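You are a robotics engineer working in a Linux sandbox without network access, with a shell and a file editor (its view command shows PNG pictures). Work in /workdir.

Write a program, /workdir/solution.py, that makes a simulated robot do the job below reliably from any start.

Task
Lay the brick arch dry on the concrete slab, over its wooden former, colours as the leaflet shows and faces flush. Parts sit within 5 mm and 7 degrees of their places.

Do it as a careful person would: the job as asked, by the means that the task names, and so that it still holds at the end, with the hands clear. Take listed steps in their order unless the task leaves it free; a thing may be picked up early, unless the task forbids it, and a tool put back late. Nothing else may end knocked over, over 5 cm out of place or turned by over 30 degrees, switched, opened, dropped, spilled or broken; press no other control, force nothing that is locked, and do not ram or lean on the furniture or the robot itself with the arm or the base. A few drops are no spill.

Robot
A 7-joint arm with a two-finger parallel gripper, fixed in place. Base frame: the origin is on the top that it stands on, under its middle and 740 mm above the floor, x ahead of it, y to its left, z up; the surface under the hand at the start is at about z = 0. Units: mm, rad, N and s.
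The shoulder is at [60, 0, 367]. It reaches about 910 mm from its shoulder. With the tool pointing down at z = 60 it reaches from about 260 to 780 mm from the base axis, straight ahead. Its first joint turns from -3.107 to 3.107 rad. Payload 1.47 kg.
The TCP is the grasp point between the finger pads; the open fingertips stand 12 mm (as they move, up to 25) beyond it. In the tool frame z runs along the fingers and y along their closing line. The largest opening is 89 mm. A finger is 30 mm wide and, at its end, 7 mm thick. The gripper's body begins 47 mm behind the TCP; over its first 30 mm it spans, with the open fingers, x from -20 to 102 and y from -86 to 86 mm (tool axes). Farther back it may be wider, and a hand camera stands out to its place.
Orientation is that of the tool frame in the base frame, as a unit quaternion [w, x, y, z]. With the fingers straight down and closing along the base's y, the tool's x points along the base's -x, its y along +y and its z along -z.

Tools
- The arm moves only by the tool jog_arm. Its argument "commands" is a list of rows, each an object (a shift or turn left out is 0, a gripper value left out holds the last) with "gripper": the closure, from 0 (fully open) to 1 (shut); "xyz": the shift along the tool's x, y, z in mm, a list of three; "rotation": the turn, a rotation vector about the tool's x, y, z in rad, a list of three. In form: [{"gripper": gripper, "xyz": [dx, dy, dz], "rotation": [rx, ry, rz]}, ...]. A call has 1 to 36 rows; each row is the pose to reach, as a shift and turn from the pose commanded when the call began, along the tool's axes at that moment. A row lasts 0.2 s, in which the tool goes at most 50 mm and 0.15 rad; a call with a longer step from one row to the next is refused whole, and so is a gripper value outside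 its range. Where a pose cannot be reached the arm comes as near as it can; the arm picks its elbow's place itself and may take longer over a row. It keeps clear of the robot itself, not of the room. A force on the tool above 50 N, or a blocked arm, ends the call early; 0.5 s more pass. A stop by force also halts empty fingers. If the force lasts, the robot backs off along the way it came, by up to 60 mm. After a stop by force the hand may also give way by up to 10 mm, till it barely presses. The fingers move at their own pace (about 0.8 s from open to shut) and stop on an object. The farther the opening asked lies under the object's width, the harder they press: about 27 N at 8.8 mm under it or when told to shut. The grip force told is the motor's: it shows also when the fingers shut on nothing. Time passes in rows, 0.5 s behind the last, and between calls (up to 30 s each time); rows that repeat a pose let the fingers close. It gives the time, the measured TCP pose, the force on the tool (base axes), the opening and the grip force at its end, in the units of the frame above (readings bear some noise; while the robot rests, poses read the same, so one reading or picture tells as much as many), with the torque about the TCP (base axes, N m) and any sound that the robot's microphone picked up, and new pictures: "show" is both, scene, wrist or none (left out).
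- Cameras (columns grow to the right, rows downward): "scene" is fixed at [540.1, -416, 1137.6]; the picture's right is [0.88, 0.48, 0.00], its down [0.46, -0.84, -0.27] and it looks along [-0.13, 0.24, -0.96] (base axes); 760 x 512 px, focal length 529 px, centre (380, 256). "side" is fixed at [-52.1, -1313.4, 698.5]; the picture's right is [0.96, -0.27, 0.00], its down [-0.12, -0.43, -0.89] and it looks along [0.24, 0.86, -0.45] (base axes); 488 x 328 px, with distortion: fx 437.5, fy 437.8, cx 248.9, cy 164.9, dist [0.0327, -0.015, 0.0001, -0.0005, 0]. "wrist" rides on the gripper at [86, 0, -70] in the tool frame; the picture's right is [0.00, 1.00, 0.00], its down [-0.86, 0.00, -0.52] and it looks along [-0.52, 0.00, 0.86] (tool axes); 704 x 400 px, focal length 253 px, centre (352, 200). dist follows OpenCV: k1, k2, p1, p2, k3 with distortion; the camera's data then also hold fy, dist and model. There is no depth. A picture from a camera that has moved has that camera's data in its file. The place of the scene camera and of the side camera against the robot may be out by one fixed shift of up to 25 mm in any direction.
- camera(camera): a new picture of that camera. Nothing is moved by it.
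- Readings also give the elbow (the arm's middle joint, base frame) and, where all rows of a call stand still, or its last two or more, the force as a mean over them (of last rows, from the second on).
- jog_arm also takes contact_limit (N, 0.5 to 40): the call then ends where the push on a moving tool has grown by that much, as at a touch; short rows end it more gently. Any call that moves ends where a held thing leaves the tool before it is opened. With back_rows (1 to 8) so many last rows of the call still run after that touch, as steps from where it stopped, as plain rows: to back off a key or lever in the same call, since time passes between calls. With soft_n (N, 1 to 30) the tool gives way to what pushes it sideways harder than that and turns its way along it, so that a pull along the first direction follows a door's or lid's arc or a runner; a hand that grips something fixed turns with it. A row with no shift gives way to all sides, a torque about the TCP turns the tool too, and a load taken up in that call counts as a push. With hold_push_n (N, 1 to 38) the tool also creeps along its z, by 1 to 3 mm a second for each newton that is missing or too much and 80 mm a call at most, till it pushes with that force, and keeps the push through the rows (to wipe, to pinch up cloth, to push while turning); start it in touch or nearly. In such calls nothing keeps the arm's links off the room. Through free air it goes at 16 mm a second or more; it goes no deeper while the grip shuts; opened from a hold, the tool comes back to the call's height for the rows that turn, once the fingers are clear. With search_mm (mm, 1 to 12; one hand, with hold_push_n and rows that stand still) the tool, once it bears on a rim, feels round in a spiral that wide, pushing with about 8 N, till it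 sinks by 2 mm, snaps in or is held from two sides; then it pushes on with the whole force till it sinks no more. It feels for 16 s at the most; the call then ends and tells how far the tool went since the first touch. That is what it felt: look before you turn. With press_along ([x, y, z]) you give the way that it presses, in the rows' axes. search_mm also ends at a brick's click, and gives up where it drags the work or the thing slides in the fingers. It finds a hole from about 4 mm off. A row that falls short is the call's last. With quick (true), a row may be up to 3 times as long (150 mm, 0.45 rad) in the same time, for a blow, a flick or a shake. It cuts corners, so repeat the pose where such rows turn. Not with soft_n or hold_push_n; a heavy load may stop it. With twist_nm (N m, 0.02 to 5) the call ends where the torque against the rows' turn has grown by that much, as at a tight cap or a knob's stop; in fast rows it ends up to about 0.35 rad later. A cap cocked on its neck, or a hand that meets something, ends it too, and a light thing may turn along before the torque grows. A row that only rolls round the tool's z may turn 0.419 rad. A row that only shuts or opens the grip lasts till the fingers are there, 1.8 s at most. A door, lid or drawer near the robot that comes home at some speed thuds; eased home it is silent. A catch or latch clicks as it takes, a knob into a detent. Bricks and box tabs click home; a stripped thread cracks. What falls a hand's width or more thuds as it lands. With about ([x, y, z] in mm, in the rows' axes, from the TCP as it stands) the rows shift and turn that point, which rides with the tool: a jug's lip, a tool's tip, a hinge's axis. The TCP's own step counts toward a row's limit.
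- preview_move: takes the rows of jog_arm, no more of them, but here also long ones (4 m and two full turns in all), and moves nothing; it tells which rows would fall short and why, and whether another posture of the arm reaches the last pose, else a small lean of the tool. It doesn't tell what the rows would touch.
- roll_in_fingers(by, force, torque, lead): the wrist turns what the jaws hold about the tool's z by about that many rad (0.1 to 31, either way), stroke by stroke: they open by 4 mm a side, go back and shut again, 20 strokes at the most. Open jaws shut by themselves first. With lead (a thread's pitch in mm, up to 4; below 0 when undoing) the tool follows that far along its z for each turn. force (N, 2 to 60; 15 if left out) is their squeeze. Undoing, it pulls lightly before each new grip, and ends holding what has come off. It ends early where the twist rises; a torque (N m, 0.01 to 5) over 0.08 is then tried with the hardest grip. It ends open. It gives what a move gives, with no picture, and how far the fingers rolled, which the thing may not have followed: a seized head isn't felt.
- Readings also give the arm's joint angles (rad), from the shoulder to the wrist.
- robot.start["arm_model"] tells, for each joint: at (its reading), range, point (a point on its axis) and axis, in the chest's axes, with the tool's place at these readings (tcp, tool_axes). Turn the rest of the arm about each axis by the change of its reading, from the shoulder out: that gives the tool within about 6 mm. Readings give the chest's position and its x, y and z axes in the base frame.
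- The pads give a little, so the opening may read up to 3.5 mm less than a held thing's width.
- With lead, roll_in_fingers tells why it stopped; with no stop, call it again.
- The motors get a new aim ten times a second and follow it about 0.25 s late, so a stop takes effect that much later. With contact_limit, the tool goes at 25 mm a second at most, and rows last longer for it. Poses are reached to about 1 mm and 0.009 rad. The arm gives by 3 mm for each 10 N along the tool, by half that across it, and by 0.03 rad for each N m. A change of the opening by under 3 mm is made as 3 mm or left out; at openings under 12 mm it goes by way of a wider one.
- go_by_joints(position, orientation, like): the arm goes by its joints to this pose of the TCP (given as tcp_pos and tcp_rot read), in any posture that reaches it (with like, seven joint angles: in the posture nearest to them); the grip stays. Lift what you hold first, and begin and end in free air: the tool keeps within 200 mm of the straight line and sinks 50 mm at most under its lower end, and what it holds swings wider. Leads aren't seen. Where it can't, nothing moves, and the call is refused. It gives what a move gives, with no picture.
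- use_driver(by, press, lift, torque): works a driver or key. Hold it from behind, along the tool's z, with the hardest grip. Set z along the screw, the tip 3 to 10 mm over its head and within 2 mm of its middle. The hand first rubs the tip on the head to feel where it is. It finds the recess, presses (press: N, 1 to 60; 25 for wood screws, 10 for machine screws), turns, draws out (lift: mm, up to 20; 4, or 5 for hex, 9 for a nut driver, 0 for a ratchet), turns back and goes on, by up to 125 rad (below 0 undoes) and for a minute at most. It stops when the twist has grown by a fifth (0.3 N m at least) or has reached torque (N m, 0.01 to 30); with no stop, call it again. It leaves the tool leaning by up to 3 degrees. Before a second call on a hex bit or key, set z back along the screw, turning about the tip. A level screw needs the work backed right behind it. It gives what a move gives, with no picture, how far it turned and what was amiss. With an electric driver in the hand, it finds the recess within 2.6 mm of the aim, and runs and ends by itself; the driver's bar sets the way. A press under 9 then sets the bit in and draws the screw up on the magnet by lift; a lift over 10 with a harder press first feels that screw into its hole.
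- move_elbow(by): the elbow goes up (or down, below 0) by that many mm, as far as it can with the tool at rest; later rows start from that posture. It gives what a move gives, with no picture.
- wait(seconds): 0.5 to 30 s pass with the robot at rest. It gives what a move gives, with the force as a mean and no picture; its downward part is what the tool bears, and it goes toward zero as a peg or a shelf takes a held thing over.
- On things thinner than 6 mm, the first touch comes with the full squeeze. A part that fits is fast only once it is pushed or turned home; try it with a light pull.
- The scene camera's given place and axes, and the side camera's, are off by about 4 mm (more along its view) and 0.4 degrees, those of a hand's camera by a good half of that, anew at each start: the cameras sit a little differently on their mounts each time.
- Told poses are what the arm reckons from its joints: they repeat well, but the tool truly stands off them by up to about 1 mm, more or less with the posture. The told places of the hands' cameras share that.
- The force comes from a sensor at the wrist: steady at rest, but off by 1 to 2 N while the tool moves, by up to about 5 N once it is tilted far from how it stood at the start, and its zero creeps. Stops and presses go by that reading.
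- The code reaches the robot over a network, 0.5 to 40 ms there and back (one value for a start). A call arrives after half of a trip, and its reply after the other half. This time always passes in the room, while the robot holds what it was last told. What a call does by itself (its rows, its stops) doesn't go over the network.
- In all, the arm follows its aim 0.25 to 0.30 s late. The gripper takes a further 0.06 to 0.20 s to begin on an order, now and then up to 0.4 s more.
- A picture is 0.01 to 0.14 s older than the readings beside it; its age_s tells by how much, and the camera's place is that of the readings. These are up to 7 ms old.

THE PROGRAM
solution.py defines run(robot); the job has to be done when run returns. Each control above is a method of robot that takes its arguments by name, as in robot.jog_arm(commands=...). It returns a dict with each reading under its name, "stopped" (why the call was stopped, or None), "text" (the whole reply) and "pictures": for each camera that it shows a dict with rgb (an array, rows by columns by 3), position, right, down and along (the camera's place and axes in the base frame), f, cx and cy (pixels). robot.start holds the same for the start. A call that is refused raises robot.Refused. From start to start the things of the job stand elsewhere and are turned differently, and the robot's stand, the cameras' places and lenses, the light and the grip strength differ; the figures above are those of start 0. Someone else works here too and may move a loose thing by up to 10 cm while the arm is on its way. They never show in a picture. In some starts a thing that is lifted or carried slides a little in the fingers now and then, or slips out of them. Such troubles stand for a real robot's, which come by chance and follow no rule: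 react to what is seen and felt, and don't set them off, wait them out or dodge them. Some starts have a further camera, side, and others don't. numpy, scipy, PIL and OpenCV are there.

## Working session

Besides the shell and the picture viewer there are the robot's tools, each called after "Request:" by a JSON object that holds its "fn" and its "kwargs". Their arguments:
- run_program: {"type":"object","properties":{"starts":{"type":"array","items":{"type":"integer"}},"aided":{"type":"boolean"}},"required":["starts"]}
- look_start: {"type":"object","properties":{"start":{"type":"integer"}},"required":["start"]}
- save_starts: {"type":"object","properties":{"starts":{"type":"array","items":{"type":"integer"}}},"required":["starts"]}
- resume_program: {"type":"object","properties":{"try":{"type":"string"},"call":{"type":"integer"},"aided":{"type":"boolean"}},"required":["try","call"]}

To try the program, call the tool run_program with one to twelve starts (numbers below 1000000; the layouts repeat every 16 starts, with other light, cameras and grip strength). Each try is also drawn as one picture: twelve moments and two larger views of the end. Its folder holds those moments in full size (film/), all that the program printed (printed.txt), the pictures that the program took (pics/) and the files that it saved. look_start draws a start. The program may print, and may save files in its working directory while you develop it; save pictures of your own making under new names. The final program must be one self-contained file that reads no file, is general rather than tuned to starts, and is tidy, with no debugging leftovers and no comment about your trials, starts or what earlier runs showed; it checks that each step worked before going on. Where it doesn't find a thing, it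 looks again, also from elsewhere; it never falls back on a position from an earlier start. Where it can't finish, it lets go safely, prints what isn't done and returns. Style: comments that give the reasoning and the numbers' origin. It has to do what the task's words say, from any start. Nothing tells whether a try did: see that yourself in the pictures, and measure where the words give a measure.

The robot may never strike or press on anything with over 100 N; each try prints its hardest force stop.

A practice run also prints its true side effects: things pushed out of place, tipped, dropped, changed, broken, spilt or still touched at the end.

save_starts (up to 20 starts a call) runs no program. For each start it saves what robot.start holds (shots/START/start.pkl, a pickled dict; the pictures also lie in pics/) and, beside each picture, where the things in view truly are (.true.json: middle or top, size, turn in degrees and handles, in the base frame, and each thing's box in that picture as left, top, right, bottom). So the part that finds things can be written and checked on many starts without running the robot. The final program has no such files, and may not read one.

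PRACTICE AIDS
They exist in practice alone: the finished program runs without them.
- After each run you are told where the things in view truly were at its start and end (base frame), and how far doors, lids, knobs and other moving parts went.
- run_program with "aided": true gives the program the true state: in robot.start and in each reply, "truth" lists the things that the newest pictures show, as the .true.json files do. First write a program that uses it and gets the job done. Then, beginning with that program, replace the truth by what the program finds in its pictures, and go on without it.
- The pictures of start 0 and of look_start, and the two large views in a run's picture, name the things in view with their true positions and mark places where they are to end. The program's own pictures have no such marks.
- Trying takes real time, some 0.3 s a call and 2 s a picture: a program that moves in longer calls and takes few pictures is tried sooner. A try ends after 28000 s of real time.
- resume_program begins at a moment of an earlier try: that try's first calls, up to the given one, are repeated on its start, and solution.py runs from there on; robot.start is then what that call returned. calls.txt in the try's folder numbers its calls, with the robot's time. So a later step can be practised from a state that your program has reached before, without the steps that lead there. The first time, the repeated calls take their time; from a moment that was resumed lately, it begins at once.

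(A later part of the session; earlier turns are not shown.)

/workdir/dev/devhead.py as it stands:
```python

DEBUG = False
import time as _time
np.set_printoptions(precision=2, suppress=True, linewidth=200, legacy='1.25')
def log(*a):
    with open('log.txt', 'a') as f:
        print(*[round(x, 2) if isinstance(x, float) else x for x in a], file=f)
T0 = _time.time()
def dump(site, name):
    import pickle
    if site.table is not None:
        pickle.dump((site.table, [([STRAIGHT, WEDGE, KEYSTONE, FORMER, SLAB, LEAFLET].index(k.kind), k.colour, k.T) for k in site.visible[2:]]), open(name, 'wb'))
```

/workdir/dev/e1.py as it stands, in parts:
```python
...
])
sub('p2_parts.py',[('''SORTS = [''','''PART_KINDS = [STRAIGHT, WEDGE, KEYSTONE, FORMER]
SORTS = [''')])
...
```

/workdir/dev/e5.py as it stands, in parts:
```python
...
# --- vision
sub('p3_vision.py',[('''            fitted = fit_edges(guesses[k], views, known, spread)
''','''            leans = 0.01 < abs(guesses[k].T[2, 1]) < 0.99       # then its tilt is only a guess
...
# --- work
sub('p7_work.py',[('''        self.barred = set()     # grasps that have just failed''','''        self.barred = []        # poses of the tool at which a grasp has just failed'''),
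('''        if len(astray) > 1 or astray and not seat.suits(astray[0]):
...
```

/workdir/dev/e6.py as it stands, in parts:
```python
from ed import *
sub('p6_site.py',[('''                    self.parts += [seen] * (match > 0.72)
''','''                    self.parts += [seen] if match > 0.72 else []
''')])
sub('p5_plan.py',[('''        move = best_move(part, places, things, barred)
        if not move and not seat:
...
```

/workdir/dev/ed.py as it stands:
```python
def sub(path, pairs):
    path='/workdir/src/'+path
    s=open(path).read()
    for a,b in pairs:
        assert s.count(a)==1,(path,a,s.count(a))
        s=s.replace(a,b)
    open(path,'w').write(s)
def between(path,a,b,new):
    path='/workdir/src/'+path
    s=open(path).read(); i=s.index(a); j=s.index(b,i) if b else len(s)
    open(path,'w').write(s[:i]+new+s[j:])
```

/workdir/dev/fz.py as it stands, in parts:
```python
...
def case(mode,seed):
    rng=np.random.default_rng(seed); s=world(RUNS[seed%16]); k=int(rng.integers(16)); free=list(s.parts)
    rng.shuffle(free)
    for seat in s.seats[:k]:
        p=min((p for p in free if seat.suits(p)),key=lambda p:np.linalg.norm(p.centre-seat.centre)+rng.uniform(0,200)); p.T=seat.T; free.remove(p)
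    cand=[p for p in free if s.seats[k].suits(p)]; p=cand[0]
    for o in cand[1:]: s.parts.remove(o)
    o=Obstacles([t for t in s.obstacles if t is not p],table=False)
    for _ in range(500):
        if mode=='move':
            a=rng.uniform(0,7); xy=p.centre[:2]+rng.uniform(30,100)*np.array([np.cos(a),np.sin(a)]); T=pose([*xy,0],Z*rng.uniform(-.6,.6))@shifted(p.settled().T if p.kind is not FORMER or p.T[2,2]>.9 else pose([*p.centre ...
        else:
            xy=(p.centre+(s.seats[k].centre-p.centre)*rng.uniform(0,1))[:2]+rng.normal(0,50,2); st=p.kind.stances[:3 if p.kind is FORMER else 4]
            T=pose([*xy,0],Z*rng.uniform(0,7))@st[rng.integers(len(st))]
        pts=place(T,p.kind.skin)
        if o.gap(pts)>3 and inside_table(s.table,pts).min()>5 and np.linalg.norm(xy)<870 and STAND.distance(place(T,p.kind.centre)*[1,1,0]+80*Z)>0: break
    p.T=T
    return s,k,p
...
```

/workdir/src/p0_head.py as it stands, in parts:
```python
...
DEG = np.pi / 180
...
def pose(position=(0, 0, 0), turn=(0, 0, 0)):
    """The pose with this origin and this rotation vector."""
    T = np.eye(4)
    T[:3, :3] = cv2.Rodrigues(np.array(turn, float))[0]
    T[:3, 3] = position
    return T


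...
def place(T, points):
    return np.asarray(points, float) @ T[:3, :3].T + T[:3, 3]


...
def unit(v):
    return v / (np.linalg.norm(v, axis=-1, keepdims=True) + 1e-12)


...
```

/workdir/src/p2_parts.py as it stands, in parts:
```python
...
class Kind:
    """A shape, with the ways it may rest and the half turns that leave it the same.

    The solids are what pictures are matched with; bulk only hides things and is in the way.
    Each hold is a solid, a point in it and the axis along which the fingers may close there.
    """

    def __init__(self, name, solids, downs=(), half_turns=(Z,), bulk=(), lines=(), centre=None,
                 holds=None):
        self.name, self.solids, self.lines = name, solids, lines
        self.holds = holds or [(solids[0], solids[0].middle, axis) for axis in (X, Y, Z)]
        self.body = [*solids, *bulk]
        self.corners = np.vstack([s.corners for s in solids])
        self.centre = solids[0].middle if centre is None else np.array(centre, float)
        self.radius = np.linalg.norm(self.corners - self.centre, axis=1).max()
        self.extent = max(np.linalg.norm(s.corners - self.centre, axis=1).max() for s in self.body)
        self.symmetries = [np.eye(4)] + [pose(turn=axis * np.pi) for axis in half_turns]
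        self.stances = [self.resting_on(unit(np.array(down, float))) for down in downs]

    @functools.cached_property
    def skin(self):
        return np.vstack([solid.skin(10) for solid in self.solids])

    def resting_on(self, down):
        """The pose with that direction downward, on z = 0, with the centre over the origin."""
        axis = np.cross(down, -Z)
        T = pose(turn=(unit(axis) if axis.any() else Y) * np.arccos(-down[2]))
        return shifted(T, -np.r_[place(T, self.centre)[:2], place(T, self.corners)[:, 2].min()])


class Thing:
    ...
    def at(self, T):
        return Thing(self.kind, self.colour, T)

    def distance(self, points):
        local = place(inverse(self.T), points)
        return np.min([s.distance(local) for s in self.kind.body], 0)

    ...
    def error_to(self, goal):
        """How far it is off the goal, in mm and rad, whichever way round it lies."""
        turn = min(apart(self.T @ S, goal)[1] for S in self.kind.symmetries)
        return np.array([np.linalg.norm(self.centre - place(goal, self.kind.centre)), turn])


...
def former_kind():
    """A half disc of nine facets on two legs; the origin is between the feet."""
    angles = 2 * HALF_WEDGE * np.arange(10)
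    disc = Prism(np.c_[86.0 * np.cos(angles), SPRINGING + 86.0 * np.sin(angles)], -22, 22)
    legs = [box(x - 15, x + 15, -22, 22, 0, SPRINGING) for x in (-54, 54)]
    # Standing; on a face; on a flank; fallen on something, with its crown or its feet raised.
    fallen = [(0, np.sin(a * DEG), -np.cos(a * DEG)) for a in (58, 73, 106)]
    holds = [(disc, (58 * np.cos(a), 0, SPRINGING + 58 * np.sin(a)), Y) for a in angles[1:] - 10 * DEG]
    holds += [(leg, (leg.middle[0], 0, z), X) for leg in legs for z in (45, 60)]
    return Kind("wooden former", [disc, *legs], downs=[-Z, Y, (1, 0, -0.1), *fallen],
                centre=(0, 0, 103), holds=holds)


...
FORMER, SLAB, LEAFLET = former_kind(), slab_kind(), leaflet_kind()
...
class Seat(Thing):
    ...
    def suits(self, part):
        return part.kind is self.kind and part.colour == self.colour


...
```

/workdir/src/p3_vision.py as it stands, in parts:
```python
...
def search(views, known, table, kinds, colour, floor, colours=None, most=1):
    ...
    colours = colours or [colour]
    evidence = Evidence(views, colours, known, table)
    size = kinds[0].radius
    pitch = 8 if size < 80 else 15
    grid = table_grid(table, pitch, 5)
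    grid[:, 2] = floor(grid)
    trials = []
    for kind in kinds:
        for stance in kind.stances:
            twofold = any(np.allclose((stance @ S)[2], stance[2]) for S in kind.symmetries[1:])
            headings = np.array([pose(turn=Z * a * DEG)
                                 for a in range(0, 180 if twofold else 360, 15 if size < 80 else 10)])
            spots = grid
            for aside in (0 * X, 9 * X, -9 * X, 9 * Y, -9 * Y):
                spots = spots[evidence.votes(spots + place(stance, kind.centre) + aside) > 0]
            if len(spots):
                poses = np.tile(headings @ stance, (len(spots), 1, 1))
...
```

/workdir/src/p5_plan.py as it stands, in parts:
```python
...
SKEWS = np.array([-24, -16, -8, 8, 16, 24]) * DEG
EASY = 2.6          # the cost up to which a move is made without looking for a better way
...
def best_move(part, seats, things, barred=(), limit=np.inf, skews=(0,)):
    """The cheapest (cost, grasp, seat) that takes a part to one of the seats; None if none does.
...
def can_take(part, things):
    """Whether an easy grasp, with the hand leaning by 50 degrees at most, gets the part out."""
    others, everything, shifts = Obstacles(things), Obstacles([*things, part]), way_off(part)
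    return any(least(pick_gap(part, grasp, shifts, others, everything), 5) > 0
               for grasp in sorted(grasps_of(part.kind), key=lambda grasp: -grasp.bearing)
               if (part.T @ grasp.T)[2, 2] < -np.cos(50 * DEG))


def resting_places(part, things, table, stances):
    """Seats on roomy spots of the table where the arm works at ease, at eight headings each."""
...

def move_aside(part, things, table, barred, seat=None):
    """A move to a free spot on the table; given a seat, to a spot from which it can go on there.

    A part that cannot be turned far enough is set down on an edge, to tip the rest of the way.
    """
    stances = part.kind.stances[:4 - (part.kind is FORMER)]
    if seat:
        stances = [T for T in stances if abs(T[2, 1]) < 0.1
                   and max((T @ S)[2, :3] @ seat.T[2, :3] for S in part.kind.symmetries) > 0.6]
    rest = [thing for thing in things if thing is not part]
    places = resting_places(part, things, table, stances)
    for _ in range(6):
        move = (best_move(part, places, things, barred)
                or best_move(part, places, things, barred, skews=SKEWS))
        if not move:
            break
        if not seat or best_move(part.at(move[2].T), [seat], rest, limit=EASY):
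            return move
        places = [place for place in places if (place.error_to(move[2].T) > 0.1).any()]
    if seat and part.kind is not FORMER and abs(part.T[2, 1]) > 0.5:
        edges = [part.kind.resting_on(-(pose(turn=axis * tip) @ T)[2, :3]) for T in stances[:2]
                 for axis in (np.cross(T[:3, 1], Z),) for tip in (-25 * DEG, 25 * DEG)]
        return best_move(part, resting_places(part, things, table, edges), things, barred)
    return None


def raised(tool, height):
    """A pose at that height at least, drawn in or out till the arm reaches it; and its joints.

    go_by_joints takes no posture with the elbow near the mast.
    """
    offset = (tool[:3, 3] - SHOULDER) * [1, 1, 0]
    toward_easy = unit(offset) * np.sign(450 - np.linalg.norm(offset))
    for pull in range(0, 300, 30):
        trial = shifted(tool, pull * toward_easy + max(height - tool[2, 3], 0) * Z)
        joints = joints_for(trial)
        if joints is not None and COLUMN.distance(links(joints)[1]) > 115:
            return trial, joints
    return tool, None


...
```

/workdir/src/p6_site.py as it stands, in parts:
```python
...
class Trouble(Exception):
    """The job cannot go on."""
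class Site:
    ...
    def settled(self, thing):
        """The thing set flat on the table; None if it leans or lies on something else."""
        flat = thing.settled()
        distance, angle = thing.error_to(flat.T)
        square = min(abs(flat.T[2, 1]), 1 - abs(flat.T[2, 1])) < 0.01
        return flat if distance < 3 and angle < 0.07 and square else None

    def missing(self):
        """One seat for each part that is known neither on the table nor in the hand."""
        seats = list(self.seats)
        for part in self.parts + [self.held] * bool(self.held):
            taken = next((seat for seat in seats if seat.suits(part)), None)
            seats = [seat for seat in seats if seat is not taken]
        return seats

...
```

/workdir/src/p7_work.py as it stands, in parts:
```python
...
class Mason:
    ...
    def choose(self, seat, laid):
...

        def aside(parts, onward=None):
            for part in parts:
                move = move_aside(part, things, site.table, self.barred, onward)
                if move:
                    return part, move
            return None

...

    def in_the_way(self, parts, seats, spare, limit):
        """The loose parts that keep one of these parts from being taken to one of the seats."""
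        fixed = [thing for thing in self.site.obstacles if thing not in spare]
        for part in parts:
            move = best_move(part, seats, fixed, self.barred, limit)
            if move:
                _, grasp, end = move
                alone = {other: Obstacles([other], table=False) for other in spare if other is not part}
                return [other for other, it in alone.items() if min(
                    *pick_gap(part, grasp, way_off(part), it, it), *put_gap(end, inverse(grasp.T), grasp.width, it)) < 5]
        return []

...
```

```bash
cd /workdir/dev && cat > e7.py <<'E'
from ed import *
between('p5_plan.py','def move_aside(','def raised(','''def any_move(part, seats, things, barred):
    return (best_move(part, seats, things, barred)
            or best_move(part, seats, things, barred, skews=SKEWS))


def move_to_regrip(part, seat, things, table, barred):
    """A move to a spot from which the part can go on to its seat; its cost is that of both."""
    rest = [thing for thing in things if thing is not part]
    best = None
    for stance in part.kind.stances:
        on_its_side = abs(stance[2, 1]) > 0.1 and part.kind is not FORMER
        if on_its_side or max((stance @ S)[2] [:3] @ seat.T[2, :3] for S in part.kind.symmetries) < -0.1:
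            continue
        places = resting_places(part, things, table, [stance])
        for _ in range(5):
            move = any_move(part, places, things, barred)
            if not move or best and move[0] > best[0]:
                break
            onward = best_move(part.at(move[2].T), [seat], rest, limit=EASY + 1)
            if onward and not (best and best[0] < move[0] + onward[0]):
                best = (move[0] + onward[0], *move[1:])
            if onward and onward[0] < EASY / 2:
                break
            places = [place for place in places if place.error_to(move[2].T)[1] > 0.4]
    return best


def move_to_tip(part, things, table, barred):
    """For a brick on its side that cannot be turned far enough: onto an edge, to tip from there."""
    edges = [part.kind.resting_on(-(pose(turn=np.cross(T[:3, 1], Z) * tip) @ T)[2, :3])
             for T in part.kind.stances[:2] if abs(T[2, 1]) < 0.1 for tip in (-25 * DEG, 25 * DEG)]
    if part.kind is FORMER or abs(part.T[2, 1]) < 0.5:
        return None
    return best_move(part, resting_places(part, things, table, edges), things, barred)


'''.replace("[2] [:3]","[2, :3]"))
sub('p2_parts.py',[('''        self.stances = [self.resting_on(unit(np.array(down, float))) for down in downs]
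''','''        self.stances = [self.resting_on(unit(np.array(down, float))) for down in downs]
        self.leanings = [self.resting_on(unit(np.array(down, float))) for down in leanings]
'''),('''                 holds=None):''','''                 holds=None, leanings=()):'''),
('''downs=[-Z, Y, (1, 0, -0.1), *fallen],
                centre=(0, 0, 103), holds=holds)''','''downs=[-Z, Y, (1, 0, -0.1)], leanings=fallen,
                centre=(0, 0, 103), holds=holds)'''),
('''    Each hold is''','''    Leanings are ways to rest on something else. Each hold is''')])
sub('p3_vision.py',[('for stance in kind.stances:','for stance in kind.stances + kind.leanings:')])
between('p6_site.py','''        square = min(''','''    def missing(''','''        return flat if distance < 3 and angle < 0.07 else None

''')
between('p7_work.py','''        def aside(parts''','''    def in_the_way(''','''        def first(parts, plan):
            return next(((part, move) for part in parts if (move := plan(part))), None)

        def places(part):
            return resting_places(part, things, site.table, part.kind.stances)

        def aside(part):
            return any_move(part, places(part), things, self.barred)

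        def make_room(parts, seats, limit=np.inf):
            return first(self.in_the_way(parts, seats, spare, limit), aside)

        # What lies where the arch is to be goes first, from the top down.
        if astray:
            choice = first(sorted(astray, key=lambda part: -part.centre[2]), aside)
            for part in astray:
                choice = choice or make_room([part], places(part))
            if not choice:
                raise Trouble(f"a {astray[0]} lies in the way and cannot be taken")
            return choice
        # So does what the finished arch would shut in.
        finished = [site.wall, *site.fixtures, *site.seats]
        cornered = [part for part in spare
                    if site.slab.distance(part.centre) < 160 and not can_take(part, finished)]
        choice = first(cornered, lambda part: best_move(
            part, [seat] * seat.suits(part), things, self.barred, EASY) or aside(part))
        if choice:
            return choice

        suited = [part for part in spare if seat.suits(part)]
        best, cost = None, np.inf
        for part in suited:
            move = best_move(part, [seat], things, self.barred, cost)
            best, cost = ((part, move), move[0]) if move else (best, cost)
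        if cost < EASY:
            return best
        choice = make_room(suited, [seat], EASY) or first(
            suited, lambda part: move_to_regrip(part, seat, things, site.table, self.barred))
        if choice and choice[1][0] + 0.3 < cost:
            return choice
        choice = best or make_room(suited, [seat])
        for part in suited:
            choice = (choice or make_room([part], places(part))
                      or first([part], lambda part: move_to_tip(part, things, site.table, self.barred))
                      or first([part], aside))
        if not choice:
            raise Trouble(f"there is no way to bring a {seat}")
        return choice

''')
E
python3 e7.py; cd ..; ./build.sh; cd dev; sed -i 's/p.kind.stances\[:3 if p.kind is FORMER else 4\]/p.kind.stances/' fz.py; (timeout 570 python3 fz.py drop 100 90 & timeout 570 python3 pt.py '013_start[478]'; timeout 400 python3 fz.py drop 200 60; wait)
```

```text
2018 solution.py
104 beige wedge brick [208.  17.  21.] up[-1.   0.   0.2] 1 TROUBLE 11 there is no way to bring a beige wedge brick 14s 14
013_start4 0 ASIDE[759  70  15]:0.6 7s | 0:2.2 w44 73/0 | 1:1.0 | 2:1.0 | 3:0.7 | 4:0.7 | 5:0.6 | 6:1.7 w50 10/10 | 7:0.1 | 8:0.4 | 9:0.2 | 10:0.5 | 11:0.3 | 12:0.4 | 13:0.1 | 14:0.1 | 15 ASIDE[698 468  47]:1.7 w57 20/20 | 15:0.0 27
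013_start7 0 ASIDE[206 212  15]:0.6 | 0 ASIDE[104 252  15]:1.5 SKEW-8 w68 0/0 | 0:0.0 | 1:1.0 | 2:1.0 | 3:0.7 | 4 ASIDE[397 712  47]:1.9 SKEW-8 w57 20/20 | 4:0.7 | 5:0.6 | 6:0.6 | 7:0.2 | 8:1.1 | 9:0.2 | 10:0.2 | 11:0.4 | 12:0.4 | 13:0.1 | 14:0.1 | 15:0.0 24
013_start8 0 ASIDE[206  29  21]:0.9 | 0:0.0 | 1:1.0 | 2:1.0 | 3:1.3 w50 20/20 | 4 ASIDE[506 684  15]:3.6 SKEW-8 w50 50/50 12s | 4:0.7 | 5:0.6 | 6:0.6 | 7:0.1 | 8:0.2 | 9:0.2 | 10:0.2 | 11:0.3 | 12:0.3 | 13:0.1 | 14 ASIDE[413 725  36]:1.8 w52 40/40 | 14:0.1 | 15:0.0 33
208 red wedge brick [230. -48.  21.] up[-1.   0.   0.2] 1 TROUBLE 14 there is no way to bring a red wedge brick 17s 17
161 grey keystone [185. 169.  23.] up[-1.   0.   0.2] 1 TROUBLE 15 there is no way to bring a grey keystone 14s 14
162 beige wedge brick [212. 145.  21.] up[-1.   0.   0.2] 1 TROUBLE 8 there is no way to bring a beige wedge brick 15s 15
216 grey keystone [292. 511.  37.] up[-0.  0. -1.] 10 TROUBLE endless 56
179 grey keystone [650.  -2.  37.] up[-0.  0. -1.] 10 TROUBLE endless 47
drop bad 4 of 90
254 beige straight brick [200.   5.  15.] up[-0.  0.  1.] 1 TROUBLE 4 there is no way to bring a beige straight brick 24 24
drop bad 3 of 60
```

```bash
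cd /workdir; ls; cat build.sh; wc -l src/*
```

```text
__pycache__
build.sh
dev
pics
runs
shots
solution.py
src
start0
truth.py
v
#!/bin/bash
# build.sh [final] [extra files]: concatenates the parts into solution.py
cd /workdir
if [ "$1" = final ]; then cat src/p*.py | grep -v '#DEV' > solution.py
else cat src/p0_head.py dev/devhead.py $(ls src/p*.py | tail -n +2) "$@" > solution.py; fi
python3 -m py_compile solution.py && wc -l solution.py
  113 src/p0_head.py
   67 src/p1_arm.py
  206 src/p2_parts.py
  507 src/p3_vision.py
  120 src/p4_motion.py
  334 src/p5_plan.py
  340 src/p6_site.py
  319 src/p7_work.py
 2006 total
```

```bash
cd /workdir; cat src/p0_head* src/p1_arm* src/p2_parts*
```

```text
"""Lay a dry brick arch on the slab, over its wooden former.

Units are mm, rad and N. A pose is a 4 x 4 matrix, in the base frame unless said otherwise.
"""
import contextlib
import copy
import functools
import itertools

import cv2
import numpy as np
from scipy.spatial import ConvexHull
from scipy.spatial.transform import Rotation

DEG = np.pi / 180
X, Y, Z = np.eye(3)


# ---------------------------------------------------------------------------------------------
# Poses and solids
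# ---------------------------------------------------------------------------------------------

def pose(position=(0, 0, 0), turn=(0, 0, 0)):
    """The pose with this origin and this rotation vector."""
    T = np.eye(4)
    T[:3, :3] = cv2.Rodrigues(np.array(turn, float))[0]
    T[:3, 3] = position
    return T


def frame(origin, x, y, z):
    """The pose with these axes, which rounding may have left a little out of square."""
    left, _, right = np.linalg.svd(np.column_stack([x, y, z]))
    T = np.eye(4)
    T[:3, :3], T[:3, 3] = left @ right, origin
    return T


def inverse(T):
    back = np.eye(4)
    back[:3, :3], back[:3, 3] = T[:3, :3].T, -T[:3, 3] @ T[:3, :3]
    return back


def place(T, points):
    return np.asarray(points, float) @ T[:3, :3].T + T[:3, 3]


def shifted(T, shift):
    """T moved along the base's axes."""
    return pose(shift) @ T


def turn_of(T):
    return Rotation.from_matrix(T[:3, :3]).as_rotvec()


def apart(A, B):
    """Distance and angle between two poses."""
    cosine = (np.sum(A[:3, :3] * B[:3, :3]) - 1) / 2
    return np.linalg.norm(A[:3, 3] - B[:3, 3]), np.arccos(np.clip(cosine, -1, 1))


def unit(v):
    return v / (np.linalg.norm(v, axis=-1, keepdims=True) + 1e-12)


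class Prism:
    """A convex outline in x and z, drawn out along y from y0 to y1."""

    def __init__(self, outline, y0, y1):
        outline = np.array(outline, float)
        self.outline = outline = outline[ConvexHull(outline).vertices]
        n = len(outline)
        self.corners = np.array([(x, y, z) for y in (y0, y1) for x, z in outline])
        step = unit(np.roll(outline, -1, 0) - outline)
        self.normals = np.vstack([np.c_[step[:, 1], np.zeros(n), -step[:, 0]], -Y, Y])
        self.offsets = (self.corners @ self.normals.T).max(0)
        # Each edge: its two corners, then its two faces.
        self.edges = np.array([edge for i in range(n) for edge in (
            (i, (i + 1) % n, i, n), (n + (i + 1) % n, n + i, i, n + 1),
            (n + i, i, i, (i - 1) % n))])
        self.middle = self.corners.mean(0)
        self.radius = np.linalg.norm(self.corners - self.middle, axis=1).max()

    def distance(self, points):
        """Distance from the nearest face's plane: below 0 inside, never above the true one."""
        return (points @ self.normals.T - self.offsets).max(-1)

    def hides(self, eye, points, grow):
        """Which points lie behind this solid, grown by so many mm, as seen from the eye."""
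        room = self.offsets + grow - self.normals @ eye
        rate = (points - eye) @ self.normals.T
        at = room / np.where(abs(rate) < 1e-9, 1e-9, rate)
        enter = np.where(rate < -1e-9, at, 0).max(1)
        leave = np.where(rate >= -1e-9, at, 1).min(1)
        return np.maximum(enter, 0) < np.minimum(leave, 1)

    def skin(self, spacing):
        """Points on all faces, edges and corners."""
        def line(a, b):
            return np.linspace(a, b, int(np.ceil(np.linalg.norm(b - a) / spacing)) + 1)
        y0, y1 = self.corners[[0, -1], 1]
        rim = np.vstack([line(a, b)[:-1]
                         for a, b in zip(self.outline, np.roll(self.outline, -1, 0))])
        grid = np.array(list(itertools.product(*map(line, rim.min(0), rim.max(0)))))
        grid = grid[(grid @ self.normals[:-2, ::2].T - self.offsets[:-2]).max(1) < -1]
        return np.array([(x, y, z) for y in line(y0, y1) for x, z in rim]
                        + [(x, y, z) for y in (y0, y1) for x, z in grid])


def box(x0, x1, y0, y1, z0, z1):
    return Prism([(x0, z0), (x1, z0), (x1, z1), (x0, z1)], y0, y1)


# ---------------------------------------------------------------------------------------------
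# The arm and the hand
# ---------------------------------------------------------------------------------------------

# The links follow from robot.start["arm_model"] with all joints turned back to zero.
SHOULDER = np.array([60.0, 0.0, 367.0])
UPPER_ARM = np.array([52.5, 0.0, 293.0])
FOREARM = np.array([-77.5, 0.0, 342.5])
WRIST_OFFSET, WRIST_TO_TCP = 76.0, 246.8
# Well inside the told ranges; joint 4 also keeps the arm from being quite stretched.
JOINT_LOW = np.array([-2.9, -1.9, -2.9, 0.7, -1.8, -1.5, -2.95])
JOINT_HIGH = np.array([2.9, 1.9, 2.9, 3.08, 1.8, 2.9, 2.95])
# The wrist camera's told place and axes in the tool frame.
MOUNT = frame([85.7, 0.0, -70.4], Y, [-0.8558, 0, -0.5173], [-0.5173, 0, 0.8558])
FULL_OPENING = 88.9


def links(q):
    """The tool's pose, and the places of the elbow and the wrist, at these joint angles."""
    T = pose(SHOULDER, Z * q[0]) @ pose(turn=Y * q[1]) @ pose(turn=Z * q[2])
    elbow = T @ pose(UPPER_ARM, Y * q[3])
    wrist = elbow @ pose(FOREARM, Z * q[4]) @ pose(turn=Y * q[5])
    tool = wrist @ pose([-WRIST_OFFSET, 0, WRIST_TO_TCP], Z * (q[6] + np.pi))
    return tool, elbow[:3, 3], wrist[:3, 3]


def joints_for(tool):
    """The joint angles for a tool pose with the elbow upright (joint 3 at 0); None if none fit.

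    Each angle of joint 7 fixes the wrist's place, and with it the whole arm. The right angle is
    the one at which joint 6's axis stands square to the forearm.
    """
    x, y, z = tool[:3, :3].T
    upper, fore = np.linalg.norm(UPPER_ARM), np.linalg.norm(FOREARM)
    upper_lean, fore_lean = (np.arctan2(v[0], v[2]) for v in (UPPER_ARM, FOREARM))
    q7 = np.linspace(JOINT_LOW[6], JOINT_HIGH[6], 90)
    c, s = np.cos(q7)[:, None], np.sin(q7)[:, None]
    back, axis6 = s * y - c * x, -s * x - c * y
    wrist = tool[:3, 3] - WRIST_TO_TCP * z + WRIST_OFFSET * back - SHOULDER
    q1, out = np.arctan2(wrist[:, 1], wrist[:, 0]), np.hypot(wrist[:, 0], wrist[:, 1])
    bend = np.arccos(np.clip(((wrist ** 2).sum(1) - upper ** 2 - fore ** 2) / (2 * upper * fore),
                             -1, 1))
    q2 = (np.arctan2(out, wrist[:, 2]) - upper_lean
          - np.arctan2(fore * np.sin(bend), upper + fore * np.cos(bend)))
    q4 = bend + upper_lean - fore_lean
    axis4 = np.c_[-np.sin(q1), np.cos(q1), 0 * q1]
    axis5 = np.sin(q2 + q4)[:, None] * np.cross(axis4, Z) + np.cos(q2 + q4)[:, None] * Z
    q5 = np.arctan2((np.cross(axis4, axis6) * axis5).sum(1), (axis4 * axis6).sum(1))
    q6 = np.arctan2(-(axis5 * back).sum(1), axis5 @ z)
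    q, skew = np.c_[q1, q2, 0 * q1, q4, q5, q6, q7], (axis5 * axis6).sum(1)
    fits = ((q >= JOINT_LOW) & (q <= JOINT_HIGH)).all(1)
    k = np.flatnonzero(fits[:-1] & fits[1:] & (skew[:-1] * skew[1:] <= 0))
    found = q[k] + (q[k + 1] - q[k]) * (skew[k] / (skew[k] - skew[k + 1] + 1e-12))[:, None]
    return min(found, key=lambda joints: abs(joints[4]), default=None)


def hand_down(position, heading, lean=0.0):
    """Fingers down, the camera's side toward heading, the tips swung that way by lean."""
    return pose(position, Z * heading) @ pose(turn=X * np.pi) @ pose(turn=Y * lean)


def aimed_at(point, distance, heading, lean):
    """The tool pose from which the wrist camera looks at the point."""
    tool = hand_down([0, 0, 0], heading, lean)
    return shifted(tool, point - place(tool @ MOUNT, Z * distance))


# ---------------------------------------------------------------------------------------------
# The parts and the arch
# ---------------------------------------------------------------------------------------------

TABLE, GREY, BEIGE, RED, UNSEEN = range(5)
COLOUR_NAMES = {GREY: "grey", BEIGE: "beige", RED: "red"}


class Kind:
    """A shape, with the ways it may rest and the half turns that leave it the same.

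    The solids are what pictures are matched with; bulk only hides things and is in the way.
    Leanings are ways to rest on something else. Each hold is a solid, a point in it and the axis along which the fingers may close there.
    """

    def __init__(self, name, solids, downs=(), half_turns=(Z,), bulk=(), lines=(), centre=None,
                 holds=None, leanings=()):
        self.name, self.solids, self.lines = name, solids, lines
        self.holds = holds or [(solids[0], solids[0].middle, axis) for axis in (X, Y, Z)]
        self.body = [*solids, *bulk]
        self.corners = np.vstack([s.corners for s in solids])
        self.centre = solids[0].middle if centre is None else np.array(centre, float)
        self.radius = np.linalg.norm(self.corners - self.centre, axis=1).max()
        self.extent = max(np.linalg.norm(s.corners - self.centre, axis=1).max() for s in self.body)
        self.symmetries = [np.eye(4)] + [pose(turn=axis * np.pi) for axis in half_turns]
        self.stances = [self.resting_on(unit(np.array(down, float))) for down in downs]
        self.leanings = [self.resting_on(unit(np.array(down, float))) for down in leanings]

    def skin(self):
        return np.vstack([solid.skin(10) for solid in self.solids])

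    def resting_on(self, down):
        """The pose with that direction downward, on z = 0, with the centre over the origin."""
        axis = np.cross(down, -Z)
        T = pose(turn=(unit(axis) if axis.any() else Y) * np.arccos(-down[2]))
        return shifted(T, -np.r_[place(T, self.centre)[:2], place(T, self.corners)[:, 2].min()])


class Thing:
    def __init__(self, kind, colour, T):
        self.kind, self.colour, self.T = kind, colour, T

    def __str__(self):
        return self.kind.name if self.kind is FORMER else (
            f"{COLOUR_NAMES[self.colour]} {self.kind.name}")

    @property
    def centre(self):
        return place(self.T, self.kind.centre)

    def at(self, T):
        return Thing(self.kind, self.colour, T)

    def distance(self, points):
        local = place(inverse(self.T), points)
        return np.min([s.distance(local) for s in self.kind.body], 0)

    def hides(self, eye, points, grow):
        back = inverse(self.T)
        eye, points = place(back, eye), place(back, points)
        return np.any([s.hides(eye, points, grow) for s in self.kind.body], 0)

    def settled(self, floor=0.0):
        """The thing in the nearest of its stances, on a floor of that height."""
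        stance = max((stance @ S for S in self.kind.symmetries for stance in self.kind.stances),
                     key=lambda stance: stance[2, :3] @ self.T[2, :3])
        yaw = (self.T[:3, :3] @ stance[:3, :3].T)[:2, :2]
        heading = np.arctan2(yaw[1, 0] - yaw[0, 1], np.trace(yaw))
        return self.at(pose([*self.centre[:2], floor], Z * heading) @ stance)

    def error_to(self, goal):
        """How far it is off the goal, in mm and rad, whichever way round it lies."""
        turn = min(apart(self.T @ S, goal)[1] for S in self.kind.symmetries)
        return np.array([np.linalg.norm(self.centre - place(goal, self.kind.centre)), turn])


# Sizes of the kit, measured in pictures. Nine wedges of 20 degrees make a half ring, 85 mm in
# radius to their inner faces, on two piers of three straight bricks.
HALF_WEDGE = 10 * DEG
INNER_RADIUS, WEDGE_LENGTH, KEY_LENGTH, COURSE, DEPTH = 85.0, 66.0, 84.0, 30.0, 50.0
SPRINGING = 3 * COURSE
PIER_MIDDLE = 120.3
SLAB_THICKNESS = 20.0


def wedge_kind(name, length):
    """A wedge: z runs from its narrow end to its wide one, y through the arch."""
    narrow, wide = np.tan(HALF_WEDGE) * (INNER_RADIUS + np.array([0, length])) - 0.1
    outline = [(side * x, z * length / 2) for side in (1, -1) for x, z in ((narrow, -1), (wide, 1))]
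    flank = (np.cos(HALF_WEDGE), 0, -np.sin(HALF_WEDGE))
    return Kind(name, [Prism(outline, -DEPTH / 2, DEPTH / 2)], downs=[-Z, flank, Z, Y],
                centre=(0, 0, length / 6 * (wide - narrow) / (wide + narrow)))


def former_kind():
    """A half disc of nine facets on two legs; the origin is between the feet."""
    angles = 2 * HALF_WEDGE * np.arange(10)
    disc = Prism(np.c_[86.0 * np.cos(angles), SPRINGING + 86.0 * np.sin(angles)], -22, 22)
    legs = [box(x - 15, x + 15, -22, 22, 0, SPRINGING) for x in (-54, 54)]
    # Standing; on a face; on a flank; fallen on something, with its crown or its feet raised.
    fallen = [(0, np.sin(a * DEG), -np.cos(a * DEG)) for a in (58, 73, 106)]
    holds = [(disc, (58 * np.cos(a), 0, SPRINGING + 58 * np.sin(a)), Y) for a in angles[1:] - 10 * DEG]
    holds += [(leg, (leg.middle[0], 0, z), X) for leg in legs for z in (45, 60)]
    return Kind("wooden former", [disc, *legs], downs=[-Z, Y, (1, 0, -0.1)], leanings=fallen,
                centre=(0, 0, 103), holds=holds)


def slab_kind():
    """The origin is the middle of the top, on which a line is drawn round each pier's place."""
    lines = []
    for side in (1, -1):
        c = [(side * (PIER_MIDDLE + x), y, 0) for x, y in
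             ((-34.6, -25.5), (34.6, -25.5), (34.6, 25.5), (-34.6, 25.5))]
        lines += zip(c, c[1:] + c[:1])
    sockets = [box(x - 20, x + 20, -27, 27, 0, 17) for x in (-54, 54)]
    lugs = box(-204, 204, -13, 13, -SLAB_THICKNESS, -11)
    return Kind("slab", [box(-180, 180, -60, 60, -SLAB_THICKNESS, 0)], downs=[-Z],
                bulk=[*sockets, lugs], lines=np.array(lines))


def leaflet_kind():
    """A board of 420 by 300 mm that leans back by 30 degrees, toward +x, on a ribbed foot."""
    board = Prism([(0, 5.6), (152.7, 263.8), (155.3, 262.3), (2.6, 4.1)], -210, 210)
    foot = Prism([(0, 0), (150, 255), (195, 0)], -210, 210)
    kind = Kind("leaflet", [board], half_turns=(), bulk=[foot], centre=(30, 0, 50))
    kind.stances = [pose([-30, 0, 0])]
    return kind


STRAIGHT = Kind("straight brick", [box(-34, 34, -DEPTH / 2, DEPTH / 2, -COURSE / 2, COURSE / 2)],
                downs=[-Z, Y, X], half_turns=(X, Y, Z))
WEDGE = wedge_kind("wedge brick", WEDGE_LENGTH)
KEYSTONE = wedge_kind("keystone", KEY_LENGTH)
FORMER, SLAB, LEAFLET = former_kind(), slab_kind(), leaflet_kind()
SLAB_WITH_FORMER = Kind("slab", SLAB.solids + FORMER.solids, bulk=SLAB.body[1:], lines=SLAB.lines)
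PART_KINDS = [STRAIGHT, WEDGE, KEYSTONE, FORMER]
SORTS = [(BEIGE, [FORMER]), (RED, [STRAIGHT, WEDGE]), (BEIGE, [STRAIGHT, WEDGE]), (GREY, [KEYSTONE])]

# The robot's own plate with its turntable, the flange and its plugs; its column and its mast.
STAND = Thing(Kind("stand", [box(-138, 138, -131, 216, 66, 101)], bulk=[
    box(-125, 125, -52, 52, 0, 66), box(-52, 52, -125, 125, 0, 66), box(-90, 90, -90, 90, 0, 66),
    box(-5, 125, -65, 65, 101, 112), box(-40, 10, -30, 30, 101, 150)]), GREY, np.eye(4))
COLUMN = Thing(Kind("column", [box(8, 112, -52, 52, 112, 430), box(-130, -66, 128, 192, 101, 1200)]),
               GREY, np.eye(4))

# The leaflet's steps 3 to 9, two bricks each, from the slab upward.
COURSE_COLOURS = [RED, BEIGE, RED, BEIGE, RED, BEIGE, RED]


# The task allows 5 mm and 7 degrees; the rest is left for the camera's error.
GOOD_FIT = np.array([3.8, 5.5 * DEG])


class Seat(Thing):
    """Where a part is to end, and the way by which it leaves there without rubbing."""

    def __init__(self, kind, colour, T, way_out):
        super().__init__(kind, colour, T)
        self.way_out = unit(np.array(way_out, float))

    def suits(self, part):
        return part.kind is self.kind and part.colour == self.colour


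def arch_seats(slab):
    """The seats in the leaflet's order: the former, both sides course by course, the keystone."""
    def ring(angle, length):
        return pose(Z * SPRINGING, Y * (np.pi / 2 - angle)) @ pose(Z * (INNER_RADIUS + length / 2))

    seats = [Seat(FORMER, BEIGE, slab, Z)]
    for course, colour in enumerate(COURSE_COLOURS):
        for half in (slab, slab @ pose(turn=Z * np.pi)):
            if course < 3:      # slightly from outside, past the former's widest point
                T = half @ pose([PIER_MIDDLE, 0, COURSE * (course + 0.5)])
                seats.append(Seat(STRAIGHT, colour, T, T[:3, :3] @ (0.3, 0, 1)))
            else:               # between the former and the brick below
                T = half @ ring((2 * course - 5) * HALF_WEDGE, WEDGE_LENGTH)
                seats.append(Seat(WEDGE, colour, T, T[:3, :3] @ (-1, 0, 0.8)))
    return seats + [Seat(KEYSTONE, GREY, slab @ ring(np.pi / 2, KEY_LENGTH), Z)]


def hand_at(tool, opening):
    """The gripper as a thing, from the told measures and from pictures of it.

    First come the two fingers and their links, which are 55 mm long, so that the tips advance as
    they close; then the body, the camera on its bracket, and the block across from the camera.
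    """
    half, tip = opening / 2, fingertip(opening)
    blade = np.array([(0, 0), (7, 0), (15, -10), (16, -50), (0, -50)]) + (half, tip)
    link = [*np.array([(2, -41), (15, -41)]) + (half, tip), (54 + 0.72 * half, -44),
            (54 + 0.72 * half, -62), (52, -90), (14, -90), (14, -74)]
    solids = [Prism(np.array(outline) * [side, 1], -width, width)
              for outline, width in ((blade, 15), (link, 19)) for side in (1, -1)]
    solids += [box(-53, 53, -23, 23, -80, -45), box(-53, 53, -36, 36, -150, -80),
               box(-15, 15, -108, -72, -100, -58), box(-8, 8, -90, -36, -126, -88),
               box(-15, 15, 36, 57, -118, -81)]
    # Prisms are drawn out along y, so this frame's x is the closing line.
    return Thing(Kind("hand", solids), GREY, tool @ pose(turn=Z * np.pi / 2))


def fingertip(opening):
    """How far the fingertips stand beyond the TCP: 12 mm when open, 25 mm at most."""
    return np.sqrt(55.0 ** 2 - (35.5 - (FULL_OPENING - opening) / 2) ** 2) - 30.0
```

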